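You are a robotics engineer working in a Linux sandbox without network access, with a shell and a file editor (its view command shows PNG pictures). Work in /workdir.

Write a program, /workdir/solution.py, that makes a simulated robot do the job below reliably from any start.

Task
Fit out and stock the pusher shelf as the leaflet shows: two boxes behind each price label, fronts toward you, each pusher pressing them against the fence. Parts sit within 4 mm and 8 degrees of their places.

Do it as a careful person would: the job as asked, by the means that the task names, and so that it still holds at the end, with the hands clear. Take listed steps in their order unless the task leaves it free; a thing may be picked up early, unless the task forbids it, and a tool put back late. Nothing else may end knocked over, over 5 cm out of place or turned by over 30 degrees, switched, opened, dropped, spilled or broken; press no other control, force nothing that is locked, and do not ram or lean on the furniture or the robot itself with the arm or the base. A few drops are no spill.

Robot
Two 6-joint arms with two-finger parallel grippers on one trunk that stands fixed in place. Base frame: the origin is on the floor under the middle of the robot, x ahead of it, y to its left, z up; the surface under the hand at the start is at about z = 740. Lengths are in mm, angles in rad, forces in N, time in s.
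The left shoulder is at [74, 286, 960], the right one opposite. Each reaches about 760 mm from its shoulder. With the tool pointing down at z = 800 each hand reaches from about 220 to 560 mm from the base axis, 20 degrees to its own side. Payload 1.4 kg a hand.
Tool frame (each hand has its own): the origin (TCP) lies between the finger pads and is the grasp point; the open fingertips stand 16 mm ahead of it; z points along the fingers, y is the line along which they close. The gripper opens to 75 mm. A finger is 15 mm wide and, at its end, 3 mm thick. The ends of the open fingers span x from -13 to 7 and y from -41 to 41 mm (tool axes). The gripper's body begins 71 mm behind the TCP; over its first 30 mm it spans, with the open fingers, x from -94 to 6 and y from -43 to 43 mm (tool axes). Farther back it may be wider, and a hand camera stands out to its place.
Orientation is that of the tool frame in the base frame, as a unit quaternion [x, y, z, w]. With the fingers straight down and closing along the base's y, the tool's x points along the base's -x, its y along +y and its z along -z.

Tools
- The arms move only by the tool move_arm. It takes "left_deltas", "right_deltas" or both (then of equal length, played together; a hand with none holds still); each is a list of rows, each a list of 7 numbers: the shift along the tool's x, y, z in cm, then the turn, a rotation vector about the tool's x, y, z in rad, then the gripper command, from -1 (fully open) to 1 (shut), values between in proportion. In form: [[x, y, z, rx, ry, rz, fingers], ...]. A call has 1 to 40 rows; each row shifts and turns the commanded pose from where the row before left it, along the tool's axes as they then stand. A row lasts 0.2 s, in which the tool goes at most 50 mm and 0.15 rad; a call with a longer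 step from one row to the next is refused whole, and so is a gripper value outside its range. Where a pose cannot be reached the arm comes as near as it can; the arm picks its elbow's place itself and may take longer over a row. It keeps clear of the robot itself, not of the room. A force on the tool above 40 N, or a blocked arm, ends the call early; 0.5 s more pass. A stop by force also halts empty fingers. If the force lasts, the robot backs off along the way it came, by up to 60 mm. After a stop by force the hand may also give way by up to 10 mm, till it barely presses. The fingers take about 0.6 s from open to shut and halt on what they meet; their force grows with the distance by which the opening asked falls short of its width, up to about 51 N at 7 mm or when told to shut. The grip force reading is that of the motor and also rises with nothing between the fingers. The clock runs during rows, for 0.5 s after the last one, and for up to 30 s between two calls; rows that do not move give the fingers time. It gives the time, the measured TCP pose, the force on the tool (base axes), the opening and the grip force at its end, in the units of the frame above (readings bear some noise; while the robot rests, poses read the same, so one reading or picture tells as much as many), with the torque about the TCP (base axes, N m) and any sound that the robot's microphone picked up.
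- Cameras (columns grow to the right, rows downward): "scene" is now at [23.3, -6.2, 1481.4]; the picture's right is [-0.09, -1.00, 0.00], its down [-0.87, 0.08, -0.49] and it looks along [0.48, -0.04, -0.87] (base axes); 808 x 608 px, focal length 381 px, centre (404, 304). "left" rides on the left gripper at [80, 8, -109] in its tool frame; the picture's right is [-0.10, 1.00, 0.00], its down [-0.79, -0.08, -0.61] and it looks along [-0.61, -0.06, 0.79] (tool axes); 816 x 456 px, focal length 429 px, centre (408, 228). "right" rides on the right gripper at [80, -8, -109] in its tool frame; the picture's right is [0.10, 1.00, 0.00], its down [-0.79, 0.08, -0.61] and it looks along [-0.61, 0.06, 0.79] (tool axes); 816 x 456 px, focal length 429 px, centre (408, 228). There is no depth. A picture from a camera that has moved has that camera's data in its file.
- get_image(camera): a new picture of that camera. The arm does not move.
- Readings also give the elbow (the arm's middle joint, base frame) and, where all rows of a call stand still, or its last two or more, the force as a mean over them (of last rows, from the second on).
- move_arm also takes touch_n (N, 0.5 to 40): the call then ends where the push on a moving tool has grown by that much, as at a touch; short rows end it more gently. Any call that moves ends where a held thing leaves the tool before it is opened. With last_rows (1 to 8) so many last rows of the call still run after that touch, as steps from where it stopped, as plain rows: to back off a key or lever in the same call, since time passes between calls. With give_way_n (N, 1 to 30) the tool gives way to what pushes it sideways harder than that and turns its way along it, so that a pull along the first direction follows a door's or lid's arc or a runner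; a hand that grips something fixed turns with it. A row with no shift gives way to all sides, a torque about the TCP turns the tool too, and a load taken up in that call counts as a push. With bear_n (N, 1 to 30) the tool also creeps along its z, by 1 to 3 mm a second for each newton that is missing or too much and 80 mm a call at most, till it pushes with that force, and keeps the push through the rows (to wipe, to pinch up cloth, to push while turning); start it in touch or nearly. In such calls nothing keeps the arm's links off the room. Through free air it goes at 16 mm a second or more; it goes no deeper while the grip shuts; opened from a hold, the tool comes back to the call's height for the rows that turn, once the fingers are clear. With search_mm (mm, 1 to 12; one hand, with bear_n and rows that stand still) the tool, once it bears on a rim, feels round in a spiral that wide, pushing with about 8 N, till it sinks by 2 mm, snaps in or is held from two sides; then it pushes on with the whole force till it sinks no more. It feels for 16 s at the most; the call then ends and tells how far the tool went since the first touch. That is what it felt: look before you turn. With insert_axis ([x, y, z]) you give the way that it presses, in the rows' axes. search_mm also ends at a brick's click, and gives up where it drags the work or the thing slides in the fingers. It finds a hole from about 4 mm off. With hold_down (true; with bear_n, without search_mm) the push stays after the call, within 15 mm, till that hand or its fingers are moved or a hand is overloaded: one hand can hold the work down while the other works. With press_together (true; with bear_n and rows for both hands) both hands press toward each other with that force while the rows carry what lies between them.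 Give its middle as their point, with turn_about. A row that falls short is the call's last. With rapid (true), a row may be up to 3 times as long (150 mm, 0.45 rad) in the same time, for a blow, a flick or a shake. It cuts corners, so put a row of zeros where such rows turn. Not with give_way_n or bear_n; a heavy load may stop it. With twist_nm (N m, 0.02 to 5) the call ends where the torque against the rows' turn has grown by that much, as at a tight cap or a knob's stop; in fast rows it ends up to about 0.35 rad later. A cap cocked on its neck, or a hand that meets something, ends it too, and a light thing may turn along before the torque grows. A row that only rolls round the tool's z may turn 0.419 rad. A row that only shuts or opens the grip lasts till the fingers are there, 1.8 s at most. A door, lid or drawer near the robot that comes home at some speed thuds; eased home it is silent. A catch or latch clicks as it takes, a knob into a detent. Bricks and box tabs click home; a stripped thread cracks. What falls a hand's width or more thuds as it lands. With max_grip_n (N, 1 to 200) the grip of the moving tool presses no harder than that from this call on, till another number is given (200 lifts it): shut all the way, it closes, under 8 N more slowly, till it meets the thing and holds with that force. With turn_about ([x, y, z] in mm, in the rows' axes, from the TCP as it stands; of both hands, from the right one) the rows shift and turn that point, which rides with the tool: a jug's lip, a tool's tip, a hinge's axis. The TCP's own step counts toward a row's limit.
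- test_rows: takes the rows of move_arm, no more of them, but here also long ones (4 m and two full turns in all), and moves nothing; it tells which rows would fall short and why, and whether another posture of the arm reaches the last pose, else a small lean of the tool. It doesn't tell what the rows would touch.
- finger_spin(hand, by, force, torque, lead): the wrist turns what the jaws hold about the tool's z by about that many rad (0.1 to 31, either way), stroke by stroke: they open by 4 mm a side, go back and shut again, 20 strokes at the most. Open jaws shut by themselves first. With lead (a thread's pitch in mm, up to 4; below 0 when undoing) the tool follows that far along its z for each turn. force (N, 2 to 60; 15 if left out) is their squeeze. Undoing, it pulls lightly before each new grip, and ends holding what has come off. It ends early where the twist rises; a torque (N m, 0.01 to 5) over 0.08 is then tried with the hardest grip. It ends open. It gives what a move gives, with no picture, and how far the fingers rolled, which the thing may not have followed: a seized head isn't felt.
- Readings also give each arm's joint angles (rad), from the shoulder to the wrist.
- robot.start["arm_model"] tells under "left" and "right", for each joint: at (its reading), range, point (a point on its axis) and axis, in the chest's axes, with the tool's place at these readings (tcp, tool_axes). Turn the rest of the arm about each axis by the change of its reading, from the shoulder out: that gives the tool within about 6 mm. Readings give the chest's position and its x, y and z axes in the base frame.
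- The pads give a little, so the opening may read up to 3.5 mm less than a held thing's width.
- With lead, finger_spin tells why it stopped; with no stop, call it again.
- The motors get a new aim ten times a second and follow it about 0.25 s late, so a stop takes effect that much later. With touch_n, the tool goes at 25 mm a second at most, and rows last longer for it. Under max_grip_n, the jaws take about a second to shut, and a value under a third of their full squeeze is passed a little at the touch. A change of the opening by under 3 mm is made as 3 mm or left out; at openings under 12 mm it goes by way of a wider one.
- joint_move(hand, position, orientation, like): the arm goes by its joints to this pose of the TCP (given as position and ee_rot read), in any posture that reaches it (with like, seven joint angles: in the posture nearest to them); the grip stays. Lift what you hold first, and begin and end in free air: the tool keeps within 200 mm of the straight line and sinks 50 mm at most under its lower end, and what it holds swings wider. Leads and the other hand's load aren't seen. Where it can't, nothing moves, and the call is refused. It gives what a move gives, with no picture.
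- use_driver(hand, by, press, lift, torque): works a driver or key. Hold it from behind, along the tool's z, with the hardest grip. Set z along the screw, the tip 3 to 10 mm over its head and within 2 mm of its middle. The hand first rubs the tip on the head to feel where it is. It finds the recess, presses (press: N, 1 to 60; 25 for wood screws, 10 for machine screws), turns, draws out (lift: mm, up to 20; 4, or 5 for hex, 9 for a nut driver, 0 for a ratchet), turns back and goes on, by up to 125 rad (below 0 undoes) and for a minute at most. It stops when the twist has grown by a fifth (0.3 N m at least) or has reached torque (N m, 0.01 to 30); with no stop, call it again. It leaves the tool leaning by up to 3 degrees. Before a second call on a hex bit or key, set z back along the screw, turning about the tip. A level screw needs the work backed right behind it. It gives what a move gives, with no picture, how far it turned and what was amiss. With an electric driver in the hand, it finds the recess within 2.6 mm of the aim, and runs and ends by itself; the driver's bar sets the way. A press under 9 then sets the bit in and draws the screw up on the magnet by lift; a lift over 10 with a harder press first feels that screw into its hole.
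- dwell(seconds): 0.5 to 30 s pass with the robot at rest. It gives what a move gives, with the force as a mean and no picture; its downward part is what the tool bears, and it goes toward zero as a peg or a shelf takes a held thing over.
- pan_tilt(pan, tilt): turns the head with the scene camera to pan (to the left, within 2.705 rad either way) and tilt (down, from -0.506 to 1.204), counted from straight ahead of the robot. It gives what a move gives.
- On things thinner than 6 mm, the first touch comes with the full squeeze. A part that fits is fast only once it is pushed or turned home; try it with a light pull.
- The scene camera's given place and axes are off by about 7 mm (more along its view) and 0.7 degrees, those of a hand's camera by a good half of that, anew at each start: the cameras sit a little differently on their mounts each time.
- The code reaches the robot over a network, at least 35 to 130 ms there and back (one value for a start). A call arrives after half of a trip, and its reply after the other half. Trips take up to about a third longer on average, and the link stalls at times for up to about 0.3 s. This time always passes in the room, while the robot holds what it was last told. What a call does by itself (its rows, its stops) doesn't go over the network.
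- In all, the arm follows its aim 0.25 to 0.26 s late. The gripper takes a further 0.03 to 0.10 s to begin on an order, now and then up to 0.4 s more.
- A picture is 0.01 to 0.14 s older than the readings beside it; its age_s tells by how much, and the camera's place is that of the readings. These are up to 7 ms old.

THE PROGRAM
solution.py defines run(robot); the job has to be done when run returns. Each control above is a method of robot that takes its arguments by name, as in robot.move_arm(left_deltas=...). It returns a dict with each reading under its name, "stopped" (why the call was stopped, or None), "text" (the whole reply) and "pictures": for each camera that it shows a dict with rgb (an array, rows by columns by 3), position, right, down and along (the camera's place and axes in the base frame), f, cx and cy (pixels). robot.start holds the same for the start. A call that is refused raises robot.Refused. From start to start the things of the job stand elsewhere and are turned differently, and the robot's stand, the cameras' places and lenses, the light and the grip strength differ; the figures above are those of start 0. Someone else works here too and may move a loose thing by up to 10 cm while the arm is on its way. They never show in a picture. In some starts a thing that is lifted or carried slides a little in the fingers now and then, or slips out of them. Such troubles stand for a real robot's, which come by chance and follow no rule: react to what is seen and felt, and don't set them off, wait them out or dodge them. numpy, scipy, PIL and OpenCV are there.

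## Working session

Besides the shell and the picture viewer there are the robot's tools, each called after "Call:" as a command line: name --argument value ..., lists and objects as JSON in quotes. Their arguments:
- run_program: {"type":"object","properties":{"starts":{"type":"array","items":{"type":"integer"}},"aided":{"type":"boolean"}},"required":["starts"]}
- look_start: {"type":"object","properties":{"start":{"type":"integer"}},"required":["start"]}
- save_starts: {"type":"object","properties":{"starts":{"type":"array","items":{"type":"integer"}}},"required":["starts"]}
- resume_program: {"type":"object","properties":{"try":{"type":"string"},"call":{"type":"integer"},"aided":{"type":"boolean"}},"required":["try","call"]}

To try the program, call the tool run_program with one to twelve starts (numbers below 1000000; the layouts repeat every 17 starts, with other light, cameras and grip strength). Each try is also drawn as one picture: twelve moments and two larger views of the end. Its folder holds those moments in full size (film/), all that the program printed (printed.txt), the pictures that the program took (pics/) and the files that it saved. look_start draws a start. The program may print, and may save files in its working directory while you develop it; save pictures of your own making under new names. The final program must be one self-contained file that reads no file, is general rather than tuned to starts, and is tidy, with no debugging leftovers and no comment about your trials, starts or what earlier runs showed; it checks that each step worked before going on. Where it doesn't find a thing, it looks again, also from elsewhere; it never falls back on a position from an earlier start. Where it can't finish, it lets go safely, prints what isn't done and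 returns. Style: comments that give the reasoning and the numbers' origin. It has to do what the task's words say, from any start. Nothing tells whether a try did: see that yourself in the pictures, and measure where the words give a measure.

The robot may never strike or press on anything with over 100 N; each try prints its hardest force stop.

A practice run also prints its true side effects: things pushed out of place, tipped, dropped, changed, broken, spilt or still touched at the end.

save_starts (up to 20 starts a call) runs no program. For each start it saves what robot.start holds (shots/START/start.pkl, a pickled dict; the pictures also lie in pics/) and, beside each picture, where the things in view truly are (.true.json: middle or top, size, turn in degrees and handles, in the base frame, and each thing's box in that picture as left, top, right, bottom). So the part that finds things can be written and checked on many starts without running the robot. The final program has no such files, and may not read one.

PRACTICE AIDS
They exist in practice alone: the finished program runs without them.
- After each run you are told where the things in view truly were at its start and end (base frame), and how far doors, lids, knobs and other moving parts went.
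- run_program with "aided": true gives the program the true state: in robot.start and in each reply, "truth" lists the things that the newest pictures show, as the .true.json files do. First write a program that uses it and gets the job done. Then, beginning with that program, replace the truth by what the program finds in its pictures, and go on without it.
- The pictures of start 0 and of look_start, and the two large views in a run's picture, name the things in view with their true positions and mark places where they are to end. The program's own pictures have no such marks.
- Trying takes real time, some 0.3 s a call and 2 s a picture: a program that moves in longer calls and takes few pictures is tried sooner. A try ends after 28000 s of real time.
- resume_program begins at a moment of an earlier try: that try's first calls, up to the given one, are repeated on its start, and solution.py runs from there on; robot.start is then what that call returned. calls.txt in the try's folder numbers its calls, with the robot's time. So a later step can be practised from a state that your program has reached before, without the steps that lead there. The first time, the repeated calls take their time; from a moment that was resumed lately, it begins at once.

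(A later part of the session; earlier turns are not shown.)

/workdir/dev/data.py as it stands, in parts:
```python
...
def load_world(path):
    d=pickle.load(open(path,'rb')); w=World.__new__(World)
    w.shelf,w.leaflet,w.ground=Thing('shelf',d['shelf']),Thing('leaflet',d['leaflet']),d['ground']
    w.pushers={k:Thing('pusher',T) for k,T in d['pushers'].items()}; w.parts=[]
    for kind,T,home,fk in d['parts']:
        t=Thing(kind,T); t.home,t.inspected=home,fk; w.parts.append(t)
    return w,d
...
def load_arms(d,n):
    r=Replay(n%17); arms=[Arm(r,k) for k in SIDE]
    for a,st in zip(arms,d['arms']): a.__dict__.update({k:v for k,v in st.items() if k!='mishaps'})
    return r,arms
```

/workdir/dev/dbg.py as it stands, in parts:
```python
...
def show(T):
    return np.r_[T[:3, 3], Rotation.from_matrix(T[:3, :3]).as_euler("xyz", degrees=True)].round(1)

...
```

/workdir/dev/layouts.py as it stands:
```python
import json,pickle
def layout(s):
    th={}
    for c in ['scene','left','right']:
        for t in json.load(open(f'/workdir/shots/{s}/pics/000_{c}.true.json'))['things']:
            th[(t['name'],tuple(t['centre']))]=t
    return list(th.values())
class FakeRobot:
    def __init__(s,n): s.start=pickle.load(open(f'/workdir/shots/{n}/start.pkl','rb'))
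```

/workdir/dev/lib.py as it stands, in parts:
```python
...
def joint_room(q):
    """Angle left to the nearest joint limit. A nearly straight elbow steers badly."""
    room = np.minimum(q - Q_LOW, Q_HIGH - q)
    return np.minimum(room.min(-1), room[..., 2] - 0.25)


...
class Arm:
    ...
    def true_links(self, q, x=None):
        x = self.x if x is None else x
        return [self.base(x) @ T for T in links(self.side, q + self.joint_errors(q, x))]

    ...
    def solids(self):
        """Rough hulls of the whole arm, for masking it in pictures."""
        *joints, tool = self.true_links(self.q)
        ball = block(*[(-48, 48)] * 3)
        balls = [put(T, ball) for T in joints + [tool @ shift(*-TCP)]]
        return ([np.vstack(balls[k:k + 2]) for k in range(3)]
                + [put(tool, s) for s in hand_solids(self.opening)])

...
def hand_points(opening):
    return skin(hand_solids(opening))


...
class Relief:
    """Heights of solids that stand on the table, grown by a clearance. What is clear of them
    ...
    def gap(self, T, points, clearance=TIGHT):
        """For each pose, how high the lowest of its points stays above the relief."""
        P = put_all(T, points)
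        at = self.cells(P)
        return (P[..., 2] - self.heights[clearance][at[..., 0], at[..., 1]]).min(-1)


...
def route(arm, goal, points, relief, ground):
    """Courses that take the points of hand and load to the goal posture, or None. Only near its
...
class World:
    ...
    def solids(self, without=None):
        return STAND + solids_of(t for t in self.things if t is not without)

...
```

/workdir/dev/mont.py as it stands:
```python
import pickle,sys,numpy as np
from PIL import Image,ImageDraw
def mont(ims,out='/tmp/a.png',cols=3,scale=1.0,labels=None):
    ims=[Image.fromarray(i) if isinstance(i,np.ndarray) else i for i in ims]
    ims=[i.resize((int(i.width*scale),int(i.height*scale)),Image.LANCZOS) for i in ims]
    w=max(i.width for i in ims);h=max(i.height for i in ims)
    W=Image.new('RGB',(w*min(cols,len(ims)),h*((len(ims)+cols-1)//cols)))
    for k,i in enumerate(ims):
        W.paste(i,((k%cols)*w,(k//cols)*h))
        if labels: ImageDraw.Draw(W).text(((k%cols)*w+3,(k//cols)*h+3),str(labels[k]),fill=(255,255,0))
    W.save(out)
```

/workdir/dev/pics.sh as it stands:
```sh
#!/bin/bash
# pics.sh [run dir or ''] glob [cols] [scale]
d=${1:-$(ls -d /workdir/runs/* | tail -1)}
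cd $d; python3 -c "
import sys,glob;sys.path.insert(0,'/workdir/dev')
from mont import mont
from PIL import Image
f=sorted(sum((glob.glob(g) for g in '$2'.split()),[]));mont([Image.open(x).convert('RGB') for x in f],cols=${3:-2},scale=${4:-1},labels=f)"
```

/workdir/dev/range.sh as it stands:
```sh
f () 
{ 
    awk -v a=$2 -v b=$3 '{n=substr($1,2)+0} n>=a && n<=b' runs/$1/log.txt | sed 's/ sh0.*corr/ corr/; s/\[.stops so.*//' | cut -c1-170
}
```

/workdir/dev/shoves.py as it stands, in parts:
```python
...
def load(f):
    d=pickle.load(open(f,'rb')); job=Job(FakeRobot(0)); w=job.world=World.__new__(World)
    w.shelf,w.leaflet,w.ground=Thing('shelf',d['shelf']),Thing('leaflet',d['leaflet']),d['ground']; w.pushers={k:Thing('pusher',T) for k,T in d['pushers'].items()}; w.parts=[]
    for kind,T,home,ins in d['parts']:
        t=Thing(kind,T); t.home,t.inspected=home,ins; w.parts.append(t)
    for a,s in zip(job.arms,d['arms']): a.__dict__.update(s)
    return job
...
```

```bash
cd /workdir; grep -h rss runs/027_*/log.txt | awk '{print $NF}' | sort -n | tail -3; grep -n "STEP\|leg\|TILTED\|OFF\|SAID" runs/027_start107/log.txt | tail -40 | cut -c1-260
```

```text
463
463
463
43:[93 176] STEP divider 1
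44:[93 176] leg right divider [ 430.4 -249.3  740.    -0.    -0.    -6.2] [  0.   0.  49. 180.   0. 180.] 0 relay [340.6 -60.6 740.    0.    0.   90. ]
55:[125 236] STEP divider 1
56:[125 236] leg left divider [341.  -57.8 740.    0.    0.   90.3] [  0.   0.  49. 180.  20.  -0.] 0 goal [ 574.8  219.   750.     0.     0.  -179.6]
75:[171 307] STEP divider 2
76:[171 307] leg right divider [ 603.4 -403.8  740.    -0.     0.    -5.5] [  0.   0.  49. 180.  50. 180.] 0 goal [575.6  93.  750.   -0.   -0.    0.4]
97:[221 382] STEP divider 3
98:[221 382] leg right divider [ 525.  -294.5  740.     0.    -0.  -180. ] [ 25.  -0.  49. 180.  20.  -0.] 0 goal [ 576.5  -33.   750.     0.     0.  -179.6]
120:[262 444] STEP divider 4
121:[262 444] leg right divider [ 562.  -177.9  740.    -0.     0.   -13.6] [  0.   0.  49. 180.  20. 180.] 0 goal [ 577.  -107.   750.    -0.    -0.     0.4]
137:[301 498] STEP fence
138:[301 498] leg left fence [380.8 -23.9 740.    0.    0.  -89.6] [ 20.   0.  44. 180.   0. 180.] 0 goal [482.7  55.4 750.   -0.    0.   90.4]
145:[319 526]    SAID stopped in row 4 (left hand): the held thing left the tool; the commanded pose is now the measured one ['stopped in row 4 (left hand): the held thing left the tool; the commanded pose is now the measured one']
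149:[328 543] STEP fence
150:[328 543] leg left fence [378.2 -23.2 740.    0.   -0.  -88.3] [-40.   0.  44. 180.  10. 180.] 0 goal [482.7  55.4 750.    0.   -0.  -89.6]
166:[367 598] STEP price strip
167:[367 598] leg left strip [318.1 121.7 740.    0.   -0.   84.4] [ 75.   0.  30. 180.  10. 180.] 0 goal [460.7  55.3 750.    0.   -0.  -89.6]
193:[465 737] STEP price strip
194:[465 737] leg right strip [321.8 112.2 740.   -0.   -0.   85. ] [  0.   0.  30. 180.  10. 180.] 0 relay [ 384.6 -100.6  740.     0.     0.   -67.5]
206:[502 793] STEP price strip
207:[502 793] leg left strip [ 384.1 -100.9  740.     0.     0.   -68. ] [-45.   0.  30. 180.  10. 180.] 0 goal [460.7  55.3 750.    0.   -0.  -89.6]
223:[545 851] STEP lock the rose pusher
232:[564 882] STEP lock the tea pusher
238:[580 910] STEP lock the plaster pusher
246:[598 939] STEP front tea box
247:[598 939] leg left tea [441.8 323.7 740.    0.    0.  -93.4] [  0.   0.  66. 180. -10.  -0.] 0 goal [508.7  29.6 762.    0.   -0.  -89.6]
272:[645 1000] STEP front plaster box
273:[645 1000] leg left plaster [429.8 512.9 740.    0.    0.  -77.3] [  0.   0.  74. 180.   0.  -0.] 0 relay [ 362.6   59.4  740.     0.     0.  -135. ]
284:[678 1048] STEP front plaster box
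285:[678 1048] leg right plaster [ 363.5   56.2  740.    -0.     0.  -135. ] [  0.   0.  74. 180.  20.  -0.] 0 goal [508.3 -70.4 762.    0.   -0.  -89.6]
306:[723 1110] STEP front rose box
307:[723 1110] leg left rose [361.1 369.5 740.    0.    0.  -84.9] [  0.   0.  66. 180.   0. 180.] 0 goal [507.8 155.6 762.    0.   -0.  -89.6]
329:[771 1171] STEP back tea box
330:[771 1171] leg left tea [663.1 327.  740.    0.    0.  -81.9] [  0.   0.  77. 180.  10. 180.] 20 relay [472.6 379.4 740.    0.    0.   67.5]
337:[786 1197] TILTED {'name': 'tea soap box', 'centre': [659.0, 352.0, 761.0], 'size': [118.0, 42.0, 82.0], 'yaw': -75.0, 'tilt': 90, 'foot_top_z': [740.0, 782.0]}
338:[786 1197]   OFF tea None true-est [-29.1  -6.6 -20. ] dyaw 6.4 tilt 90 (est 0)
387:[882 1379] TILTED {'name': 'tea soap box', 'centre': [659.0, 352.0, 761.0], 'size': [118.0, 42.0, 82.0], 'yaw': -75.0, 'tilt': 90, 'foot_top_z': [740.0, 782.0]}
412:[933 1480] TILTED {'name': 'tea soap box', 'centre': [659.0, 352.0, 761.0], 'size': [118.0, 42.0, 82.0], 'yaw': -75.0, 'tilt': 90, 'foot_top_z': [740.0, 782.0]}
```

```bash
cd /workdir; . dev/range.sh; f 027_start107 771 800 | cut -c1-260; ls runs/027_start107/o07[6-9]*.jpg; dev/pics.sh runs/027_start107 'o07[78]*.jpg' 2 0.8; cat runs/027_start107/calls.txt | sed -n 770,790p | cut -c1-200
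```

```text
[771 1171] survey: pushers [np.float64(134.5), np.float64(134.5), np.float64(134.5)] missing []
[771 1171] STEP back tea box
[771 1171] leg left tea [663.1 327.  740.    0.    0.  -81.9] [  0.   0.  77. 180.  10. 180.] 20 relay [472.6 379.4 740.    0.    0.   67.5]
[775 1181]   look l corr [ 0.02 -0.58  0.15  0.1   0.09 -0.08] true-est [ 2.2 -0.2  0. ] dyaw -0.6 tilt 0 (est 0) w=74.8
[777 1184]    RESTING 0.9
[779 1185]   look l corr [-0.72 -0.39  0.33  0.02 -0.08  0.01] true-est [-29.1  -6.6 -20. ] dyaw 6.4 tilt 90 (est 0) w=74.8
[782 1190]    rss 435
[784 1196]    RESTING 0.5
[786 1197]    found tea 0.34 False
[786 1197] TILTED {'name': 'tea soap box', 'centre': [659.0, 352.0, 761.0], 'size': [118.0, 42.0, 82.0], 'yaw': -75.0, 'tilt': 90, 'foot_top_z': [740.0, 782.0]}
[786 1197]   OFF tea None true-est [-29.1  -6.6 -20. ] dyaw 6.4 tilt 90 (est 0)
[786 1197] survey: pushers [np.float64(134.5), np.float64(134.5), np.float64(134.5)] missing []
[789 1202]   look l di0.72/17 ro0.71/51 pl0.62/95 te0.24/145 corr [-0.35  0.62 -0.37 -0.1  -0.06 -0.02] true-est [-19.8  19.7 -20. ] dyaw 0.1 tilt 90 (est 0) w=74.8
[792 1206]   look l corr [-0.17  0.21  0.38 -0.09  0.03 -0.05] true-est [  4.7  37.9 -20. ] dyaw 0.7 tilt 90 (est 0) w=74.8
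[795 1212]   look l di0.60/51 ro0.54/151 pl0.60/30 te0.34/124 corr [-0.04  0.17 -0.24  0.01  0.06  0.03] true-est [-14.9  52.5 -20. ] dyaw 0.5 tilt 90 (est 0) w=74.8
[795 1212]    NOT THERE tea [606.  330.6 740.    0.   -0.  -75.1]
[797 1217]    RESTING 0.6
[799 1217]   look l corr [-0.21  0.09 -0.44  0.01  0.03  0.02] true-est [ 0.3 -0.7  0. ] dyaw 0.1 tilt 0 (est 0) w=74.8
runs/027_start107/o0764.jpg
runs/027_start107/o0768.jpg
runs/027_start107/o0771.jpg
runs/027_start107/o0775.jpg
runs/027_start107/o0779.jpg
runs/027_start107/o0786.jpg
runs/027_start107/o0789.jpg
runs/027_start107/o0792.jpg
runs/027_start107/o0795.jpg
runs/027_start107/o0799.jpg
770 1170.9 s move_arm
771 1171.0 s get_image
772 1176.0 s move_arm
773 1180.6 s move_arm
774 1181.3 s move_arm
775 1181.3 s get_image
776 1183.1 s move_arm
777 1183.8 s move_arm
778 1184.6 s move_arm
779 1184.7 s get_image
780 1188.5 s move_arm
781 1189.5 s move_arm
782 1190.5 s move_arm
783 1195.1 s move_arm
784 1195.9 s move_arm
785 1196.6 s move_arm
786 1196.7 s get_image
787 1201.4 s move_arm
788 1202.1 s move_arm
789 1202.2 s get_image
790 1205.8 s move_arm
```

View /tmp/a.png

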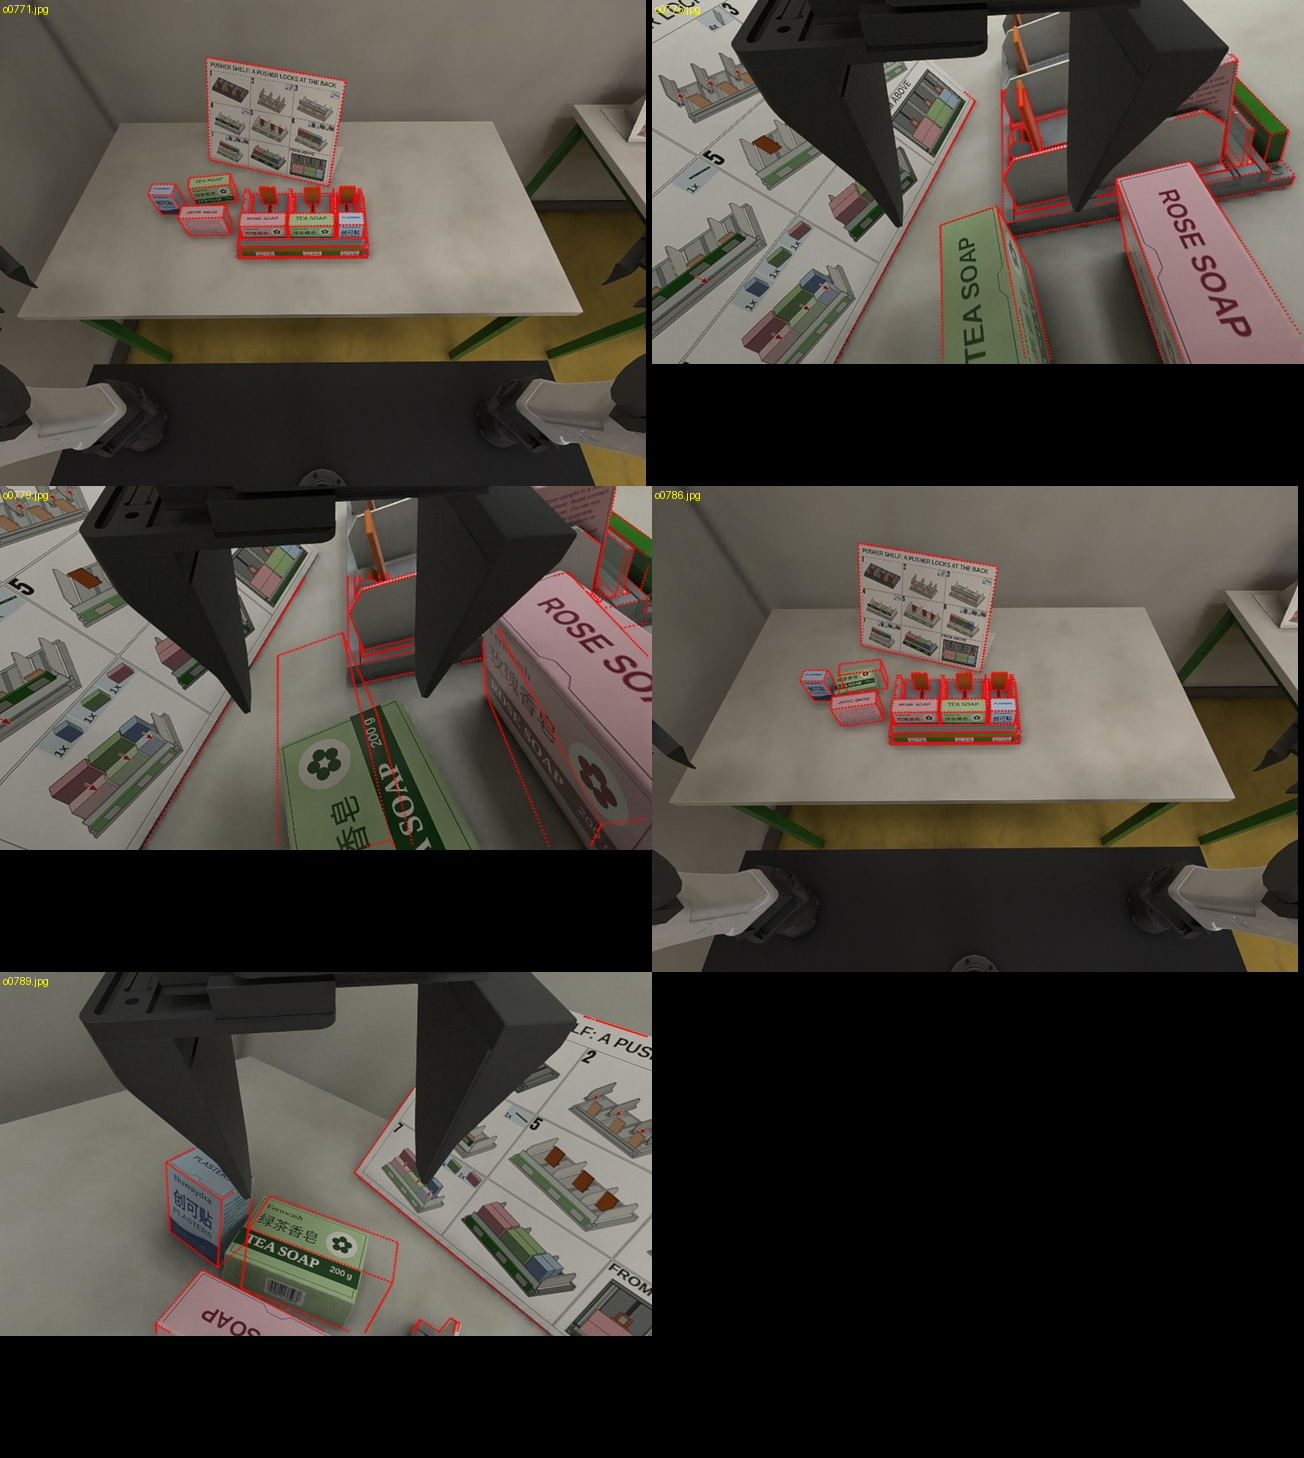

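```bash
cd /workdir; cat dev/range.sh; grep -n "^\[77[1-9] " runs/027_start107/log.txt | cut -c1-300; cat dev/data.py | head -60; cat src/a_geometry.py
```

```text
f () 
{ 
    awk -v a=$2 -v b=$3 '{n=substr($1,2)+0} n>=a && n<=b' runs/$1/log.txt | sed 's/ sh0.*corr/ corr/; s/\[.stops so.*//' | cut -c1-170
}
328:[771 1171] survey: pushers [np.float64(134.5), np.float64(134.5), np.float64(134.5)] missing []
329:[771 1171] STEP back tea box
330:[771 1171] leg left tea [663.1 327.  740.    0.    0.  -81.9] [  0.   0.  77. 180.  10. 180.] 20 relay [472.6 379.4 740.    0.    0.   67.5]
331:[775 1181]   look l sh0.55/178 pu0.61/88 di0.77/121 di0.72/33 fe0.53/43 st0.74/48 ro0.42/31 ro0.57/153 te0.57/129 corr [ 0.02 -0.58  0.15  0.1   0.09 -0.08] true-est [ 2.2 -0.2  0. ] dyaw -0.6 tilt 0 (est 0) w=74.8
332:[777 1184]    RESTING 0.9
333:[779 1185]   look l sh0.46/91 pu0.48/27 di0.78/93 fe0.51/45 st0.66/27 ro0.51/23 ro0.24/156 te0.16/207 corr [-0.72 -0.39  0.33  0.02 -0.08  0.01] true-est [-29.1  -6.6 -20. ] dyaw 6.4 tilt 90 (est 0) w=74.8
import sys,pickle,glob,json,re
sys.path.insert(0,'/workdir/dev')
exec(open('/workdir/dev/lib.py').read()+open('/workdir/dev/dbg.py').read())
from layouts import *
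from mont import mont
SH={0:(456,-50),1:(506,100),2:(406,50),3:(456,-50),4:(456,0),5:(506,50),6:(456,-100),7:(506,0),8:(406,-50),9:(406,0),10:(506,-100),11:(506,50),12:(406,0),13:(356,-50),14:(456,100),15:(406,50),16:(506,0)}
def note(*a): pass
def picture(path):
    d=json.load(open(path[:-4]+'.json')); d['rgb']=np.array(Image.open(path).convert('RGB')); return d
def sets():
    for d in sorted(glob.glob('/workdir/runs/*')):
        if int(d.split('/')[-1][:3])<12: continue
        f=sorted(glob.glob(d+'/pics/*_scene.png'),key=lambda p:int(p.split('/')[-1].split('_')[0]))
        if len(f)>1:
            s=int(d.split('start')[1]); yield s,d,picture(f[1])
def truth_world(s):
    tr=layout(s%17); shelf=Thing('shelf',standing(*SH[s%17],0))
    return shelf,[Thing('pusher',shelf.T@shift(PUSHER_X,y)) for y in LANES.values()],true_things(tr)
def load_world(path):
    d=pickle.load(open(path,'rb')); w=World.__new__(World)
    w.shelf,w.leaflet,w.ground=Thing('shelf',d['shelf']),Thing('leaflet',d['leaflet']),d['ground']
    w.pushers={k:Thing('pusher',T) for k,T in d['pushers'].items()}; w.parts=[]
    for kind,T,home,fk in d['parts']:
        t=Thing(kind,T); t.home,t.inspected=home,fk; w.parts.append(t)
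    return w,d
def surveys(run):
    """(call, state file, picture file) of each survey of a run"""
    return [(int(s[-8:-4]),s,p) for s,p in zip(sorted(glob.glob(run+'/s[0-9]*.pkl')),sorted(glob.glob(run+'/pics/*_scene.png'),key=lambda p:int(p.split('/')[-1].split('_')[0]))[1:])]

class Replay:
    def __init__(s,n): s.start=FakeRobot(n).start; s.pic=None
    def get_image(s,camera): return {'pictures':{camera:s.pic}}
def load_arms(d,n):
    r=Replay(n%17); arms=[Arm(r,k) for k in SIDE]
    for a,st in zip(arms,d['arms']): a.__dict__.update({k:v for k,v in st.items() if k!='mishaps'})
    return r,arms
"""Fit out and stock the pusher shelf.

The leaflet's steps: four dividers, the fence, the price strip, the pushers back until they lock,
a first row of boxes, a second row, and the pushers let forward against the boxes.

The parts fit with about 1 mm of play while the arms' readings are off by up to 10 mm and
6 degrees, so everything rests on matching the edges of known shapes in the pictures. The shelf
is the reference: each arm learns its own errors from looks at it.
Lengths are in mm. A pose is a 4x4 matrix; a twist is a shift followed by a rotation vector.
"""
import collections
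import contextlib
import copy
import functools
import itertools

import cv2
import numpy as np
from scipy.ndimage import binary_erosion, gaussian_filter, maximum_filter
from scipy.spatial import ConvexHull
from scipy.spatial.transform import Rotation

DEG = np.pi / 180
TABLE = 740.0                                   # height of the table top
SIDE = {"left": 1, "right": -1}


# ------------------------------------------------------------------ poses

def pose(p=(0, 0, 0), R=np.eye(3)):
    p, R = np.asarray(p, float), np.asarray(R, float)
    T = np.zeros(np.broadcast_shapes(p.shape[:-1], R.shape[:-2]) + (4, 4))
    T[..., :3, :3], T[..., :3, 3], T[..., 3, 3] = R, p, 1
    return T


def shift(x=0, y=0, z=0):
    return pose(np.stack(np.broadcast_arrays(x, y, z), -1))


def turn(axis, angle):
    """Rotation about x, y or z (0, 1, 2); the angle may be an array."""
    T = pose(np.zeros(np.shape(angle) + (3,)))
    i, j = (axis + 1) % 3, (axis + 2) % 3
    T[..., i, i] = T[..., j, j] = np.cos(angle)
    T[..., j, i], T[..., i, j] = np.sin(angle), -np.sin(angle)
    return T


def inv(T):
    R = np.swapaxes(T[..., :3, :3], -1, -2)
    return pose(-(R @ T[..., :3, 3:])[..., 0], R)


def put(T, points):
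    return points @ T[:3, :3].T + T[:3, 3]


def put_all(poses, points):
    return points @ np.swapaxes(poses[..., :3, :3], -1, -2) + poses[..., None, :3, 3]


def in_parts(function, poses):
    """A function's values for many poses, worked out a few hundred at a time to save memory."""
    return np.concatenate([function(part) for part in np.array_split(poses, len(poses) // 500 + 1)])


def twist(v):
    return pose(v[:3], Rotation.from_rotvec(v[3:]).as_matrix())


def untwist(T):
    return np.r_[T[:3, 3], Rotation.from_matrix(T[:3, :3]).as_rotvec()]


def blend(A, B, share):
    return A @ twist(untwist(inv(A) @ B) * share)


def spread(mm, degrees):
    """Covariance of a twist from its standard deviations."""
    return np.diag(np.r_[np.broadcast_to(mm, 3), np.broadcast_to(degrees, 3) * DEG] ** 2)


def standing(x, y, yaw, z=TABLE):
    return shift(x, y, z) @ turn(2, yaw)


def yaw_of(T):
    return np.arctan2(T[..., 1, 0], T[..., 0, 0])


DOWN = turn(1, np.pi)                           # fingers down, closing along y


# ------------------------------------------------------------------ arm kinematics
# Link lengths and ranges are those of robot.start["arm_model"], without its locked third joint.

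Q_LOW = np.array([-2.58, -1.535, 0.24, -1.535, 0.035, -2.059])   # the elbow is straight at 0.24
Q_HIGH = np.array([3.01, 2.059, 3.054, 1.535, 3.106, 2.059])
UPPER_ARM, FOREARM, ELBOW_BEND = 264.0, np.hypot(245, 60), np.arctan2(60, 245)
WRIST_DROP = 74.0
TCP = np.array([44.0, 0, 166.3])                # from the wrist's last two axes, in tool axes


def links(side, q):
    """Poses of shoulder, elbow, wrist and tool for the joint angles q."""
    q = np.moveaxis(np.asarray(q, float), -1, 0)
    shoulder = shift(60, 300 * side, 960) @ turn(2, -side * q[0]) @ shift(x=20) @ turn(1, q[1])
    elbow = shoulder @ shift(z=UPPER_ARM) @ turn(1, q[2] - np.pi / 2)
    wrist = elbow @ shift(245, 0, 60) @ turn(1, q[3] - np.pi / 2)
    tool = (wrist @ shift(z=-WRIST_DROP) @ turn(0, side * (q[4] - np.pi / 2))
            @ turn(2, side * q[5]) @ DOWN @ shift(*TCP))
    return shoulder, elbow, wrist, tool


def solve_joints(side, T):
    """Joint angles for tool poses, elbow up. Out of reach the elbow falls below its range."""
    w = (T @ np.r_[-TCP, 1])[..., :3] - [60, 300 * side, 960]
    swing = np.arctan2(w[..., 1], w[..., 0])
    M = turn(2, -swing) @ T @ DOWN
    pitch = np.arctan2(M[..., 0, 2], M[..., 2, 2])
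    r = np.hypot(w[..., 0], w[..., 1]) - 20 + WRIST_DROP * np.sin(pitch)
    z = w[..., 2] + WRIST_DROP * np.cos(pitch)
    d = np.hypot(r, z)
    inner = np.clip((UPPER_ARM ** 2 + FOREARM ** 2 - d * d) / (2 * UPPER_ARM * FOREARM), -1, 1)
    bend = np.pi - np.arccos(inner)
    lift = np.arctan2(r, z) - np.arctan2(FOREARM * np.sin(bend), UPPER_ARM + FOREARM * np.cos(bend))
    elbow = bend + ELBOW_BEND - np.maximum(d - UPPER_ARM - FOREARM, 0) / 100
    return np.stack([-side * swing, lift, elbow, pitch + np.pi - lift - elbow,
                     np.pi / 2 - side * np.arcsin(np.clip(M[..., 1, 2], -1, 1)),
                     side * np.arctan2(M[..., 1, 0], M[..., 1, 1])], -1)


def joint_room(q):
    """Angle left to the nearest joint limit. A nearly straight elbow steers badly."""
    room = np.minimum(q - Q_LOW, Q_HIGH - q)
    return np.minimum(room.min(-1), room[..., 2] - 0.25)


def gravity_torques(side, q, load):
    """Torques (N m) on the joints from estimated link masses and the load (kg) in the fingers."""
    shoulder, elbow, wrist, tool = links(side, q)
    s, e, w, t = (T[..., :3, 3] for T in (shoulder, elbow, wrist, tool))
    hand = (tool @ [-40, 0, -110, 1])[..., :3]
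    masses = [(1.2, (s + e) / 2), (1.0, (e + w) / 2), (0.4, w), (0.9, hand), (load, t)]
    pivot = (wrist @ [0, 0, -WRIST_DROP, 1])[..., :3]
    joints = [(s, shoulder[..., :3, 1]), (e, shoulder[..., :3, 1]), (w, shoulder[..., :3, 1]),
              (pivot, side * wrist[..., :3, 0])]
    torques = np.zeros(np.shape(q))
    for k, (point, axis) in enumerate(joints):
        lever = sum(m * (c - point) for m, c in masses[min(k, 3):])
        torques[..., k + 1] = 9.81e-3 * (lever[..., 0] * axis[..., 1] - lever[..., 1] * axis[..., 0])
    return torques
```

```bash
cd /workdir; cat > /tmp/t1.py <<'E'
exec(open('/workdir/dev/data.py').read())
run='runs/027_start107'
w,d=load_world(run+'/s0771.pkl')
r,arms=load_arms(d,107); arm=arms[0]
f=open(run+'/looks.pkl','rb'); L=[]
try:
    while 1: L.append(pickle.load(f))
except EOFError: pass
a,b=[l for l in L if l['call'] in (775,779)]
for l in (a,b):
    arm.__dict__.update(l['arm']); print(l['call'],show(arm.T),arm.q.round(2),joint_room(arm.q))
arm.__dict__.update(a['arm'])
for t,T in zip(w.things,a['after']): t.T=T
goal=b['arm']['q']
way=route(arm,goal,hand_points(75),Relief(w.solids()),w.ground)
for c in way:
    print('course')
    for q in c: print(show(arm.true_links(q)[3]),q.round(2), Relief(w.solids()).gap(arm.true_links(q)[3],hand_points(75)).round(1))
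for t in w.parts: print(t.kind,show(t.T))
for l in (a,b):
  for t in l['truth']:
    if 'soap' in t['name']: print(l['call'],t)
E
OMP_NUM_THREADS=1 python3 /tmp/t1.py
```

```text
775 [631.3 322.  895.5 159.4   9.6  95. ] [ 0.01  0.93  0.85  0.95  1.45 -1.46] 0.3575652775145699
779 [645.6 329.3 850.8 160.5   9.   95.2] [ 0.    1.07  0.77  0.91  1.45 -1.48] 0.2787955120430927
course
[631.3 322.  895.5 159.4   9.6  95. ] [ 0.01  0.93  0.85  0.95  1.45 -1.46] 71.7
[633.  322.7 891.2 159.5   9.5  95. ] [ 0.01  0.95  0.84  0.94  1.45 -1.47] 67.3
[634.6 323.4 886.8 159.6   9.5  95. ] [ 0.01  0.96  0.83  0.94  1.45 -1.47] 62.9
[636.2 324.1 882.5 159.7   9.4  95. ] [ 0.01  0.97  0.82  0.94  1.45 -1.47] 58.5
[637.8 324.9 878.1 159.8   9.4  95. ] [ 0.01  0.99  0.82  0.93  1.45 -1.47] 54.0
[639.3 325.6 873.6 159.9   9.3  95. ] [ 0.01  1.    0.81  0.93  1.45 -1.47] 49.6
[640.7 326.4 869.2 160.    9.3  95. ] [ 0.01  1.01  0.8   0.92  1.45 -1.47] 45.1
[642.1 327.1 864.7 160.1   9.2  95. ] [ 0.01  1.03  0.79  0.92  1.45 -1.47] 40.5
[643.5 327.8 860.2 160.2   9.2  95.1] [ 0.    1.04  0.78  0.92  1.45 -1.48] 36.0
[644.8 328.6 855.7 160.3   9.1  95.1] [ 0.    1.05  0.78  0.91  1.45 -1.48] 31.4
[646.  329.3 851.2 160.4   9.1  95.1] [ 0.    1.07  0.77  0.91  1.45 -1.48] 27.1
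divider [ 574.8  219.   750.     0.     0.  -179.6]
divider [575.6  93.  750.   -0.   -0.    0.4]
divider [ 576.5  -33.   750.     0.     0.  -179.6]
divider [ 577.  -107.   750.    -0.    -0.     0.4]
fence [482.7  55.4 750.    0.   -0.  -89.6]
strip [460.7  55.3 750.    0.   -0.  -89.6]
tea [509.7  29.8 761.7  -0.5   0.1 -89.4]
plaster [507.  -71.7 762.8   0.3  -0.3 -89.5]
rose [510.8 154.  761.7  -0.3  -0.  -89.4]
rose [552.9 326.  740.   -0.   -0.   91.6]
tea [663.9 330.9 740.    0.    0.  -81.1]
plaster [624.8 450.3 740.    0.    0.  -90.8]
775 {'name': 'rose soap box', 'centre': [515.0, 148.0, 803.0], 'size': [118.0, 42.0, 82.0], 'yaw': -90.0, 'tilt': 0, 'foot_top_z': [762.0, 844.0]}
775 {'name': 'rose soap box', 'centre': [559.0, 319.0, 781.0], 'size': [118.0, 42.0, 82.0], 'yaw': 91.0, 'tilt': 0, 'foot_top_z': [740.0, 822.0]}
775 {'name': 'tea soap box', 'centre': [514.0, 24.0, 803.0], 'size': [118.0, 42.0, 82.0], 'yaw': -90.0, 'tilt': 0, 'foot_top_z': [762.0, 844.0]}
775 {'name': 'tea soap box', 'centre': [670.0, 322.0, 781.0], 'size': [118.0, 42.0, 82.0], 'yaw': -82.0, 'tilt': 0, 'foot_top_z': [740.0, 822.0]}
779 {'name': 'rose soap box', 'centre': [515.0, 148.0, 803.0], 'size': [118.0, 42.0, 82.0], 'yaw': -90.0, 'tilt': 0, 'foot_top_z': [762.0, 844.0]}
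779 {'name': 'rose soap box', 'centre': [550.0, 318.0, 781.0], 'size': [118.0, 42.0, 82.0], 'yaw': 100.0, 'tilt': 0, 'foot_top_z': [740.0, 822.0]}
779 {'name': 'tea soap box', 'centre': [514.0, 24.0, 803.0], 'size': [118.0, 42.0, 82.0], 'yaw': -90.0, 'tilt': 0, 'foot_top_z': [762.0, 844.0]}
779 {'name': 'tea soap box', 'centre': [659.0, 352.0, 761.0], 'size': [118.0, 42.0, 82.0], 'yaw': -75.0, 'tilt': 90, 'foot_top_z': [740.0, 782.0]}
```

```bash
cd /workdir; for d in runs/0{19,2[0-7]}_*; do if [ -f $d/log.txt ]; then n=$(grep -c TILTED $d/log.txt); if [ $n -gt 0 ]; then echo $d $n $(grep TILTED $d/log.txt | head -1 | cut -c1-150); fi; fi; done; echo; for d in runs/0{19,2[0-7]}_*; do grep -H -v "^real\|fitted out" $d/printed.txt | sed 's/runs\///; s/\/printed.txt//' | cut -c1-130; done | awk -F: '{print $NF}' | sort | uniq -c | sort -rn | head -40; ls -d runs/0{19,2[0-7]}_* | wc -l
```

```text
runs/020_start39 15 [81 170] TILTED {'name': 'front fence', 'centre': [420.0, -28.0, 745.0], 'size': [340.0, 12.0, 46.0], 'yaw': -90.0, 'tilt': 97, 'foot_top_z': [736.0,
runs/020_start41 18 [138 279] TILTED {'name': 'shelf divider', 'centre': [152.0, -579.0, 5.0], 'size': [16.0, 163.0, 66.0], 'yaw': -8.0, 'tilt': 97, 'foot_top_z': [-6.0,
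runs/021_start45 32 [615 912] TILTED {'name': 'tea soap box', 'centre': [473.0, 280.0, 806.0], 'size': [118.0, 42.0, 82.0], 'yaw': -73.0, 'tilt': 32, 'foot_top_z': [740.0
runs/022_start52 23 [367 634] TILTED {'name': 'price strip', 'centre': [423.0, 96.0, 745.0], 'size': [328.0, 11.0, 30.0], 'yaw': -90.0, 'tilt': 90, 'foot_top_z': [740.0,
runs/022_start54 22 [687 1060] TILTED {'name': 'rose soap box', 'centre': [504.0, 52.0, 783.0], 'size': [118.0, 42.0, 82.0], 'yaw': -90.0, 'tilt': 90, 'foot_top_z': [762.
runs/023_start75 17 [708 1046] TILTED {'name': 'rose soap box', 'centre': [573.0, 102.0, 783.0], 'size': [118.0, 42.0, 82.0], 'yaw': -89.0, 'tilt': 90, 'foot_top_z': [762
runs/024_start78 13 [681 1048] TILTED {'name': 'tea soap box', 'centre': [322.0, -13.0, 761.0], 'size': [118.0, 42.0, 82.0], 'yaw': 137.0, 'tilt': 90, 'foot_top_z': [740.
runs/026_start96 2 [239 405] TILTED {'name': 'shelf divider', 'centre': [576.0, 213.0, 789.0], 'size': [16.0, 163.0, 66.0], 'yaw': 90.0, 'tilt': 4, 'foot_top_z': [750.0,
runs/027_start107 3 [786 1197] TILTED {'name': 'tea soap box', 'centre': [659.0, 352.0, 761.0], 'size': [118.0, 42.0, 82.0], 'yaw': -75.0, 'tilt': 90, 'foot_top_z': [740.

     69  the pusher is out of reach
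     17  the tea is not where it was
     16  the arm was blocked; the commanded pose is now the measured one
     13  the fingers met something
     12  the boxes have not moved up to the fence
     12  no clear way for the hand
     11  the divider did not find its way in
     11  none is within reach
      8  the plaster has swung round in the fingers
      8  the divider did not go all the way down
      7  the rose is not where it was
      7  the right hand's pictures don't fit the shelf
      7  the divider is not where it was
      7  tea
      6  the strip has slipped out of the fingers
      6 
      5  the tea has slipped out of the fingers
      5  the fingers missed
      4  the rose box did not go all the way down
      3  the front of the strip can't be told
      3  the force on the tool passed its limit at 40 N (the readings are from afte
      3  the fence did not find its way in
      3  the divider does not sit right
      3  strip
      3  release the tea pusher, release the plaster pusher.
      3  release the tea pusher, release the plaster pusher
      3  release the rose pusher, release the tea pusher, relea
      3  no place to set it down
      3  divider 1, divider 2, divider 3, divider 4, fence, price strip, lock the rose pusher, lock the tea pusher, l
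      3  back tea box, release the rose pusher, release the tea pusher, release the plaster pusher
      2  the tea box did not find its way in
      2  the rose has slipped out of the fingers
      2  the pusher is still locked
      2  the plaster has slipped out of the fingers
      2  the held thing left the tool; the commanded pose is now the measured 
      2  the fence has slipped out of the fingers
      2  the fence did not meet the end of its seat
      2  the fence did not go all the way down
      2  the divider did not meet the end of its seat
      2  the divider did not go down
82
```

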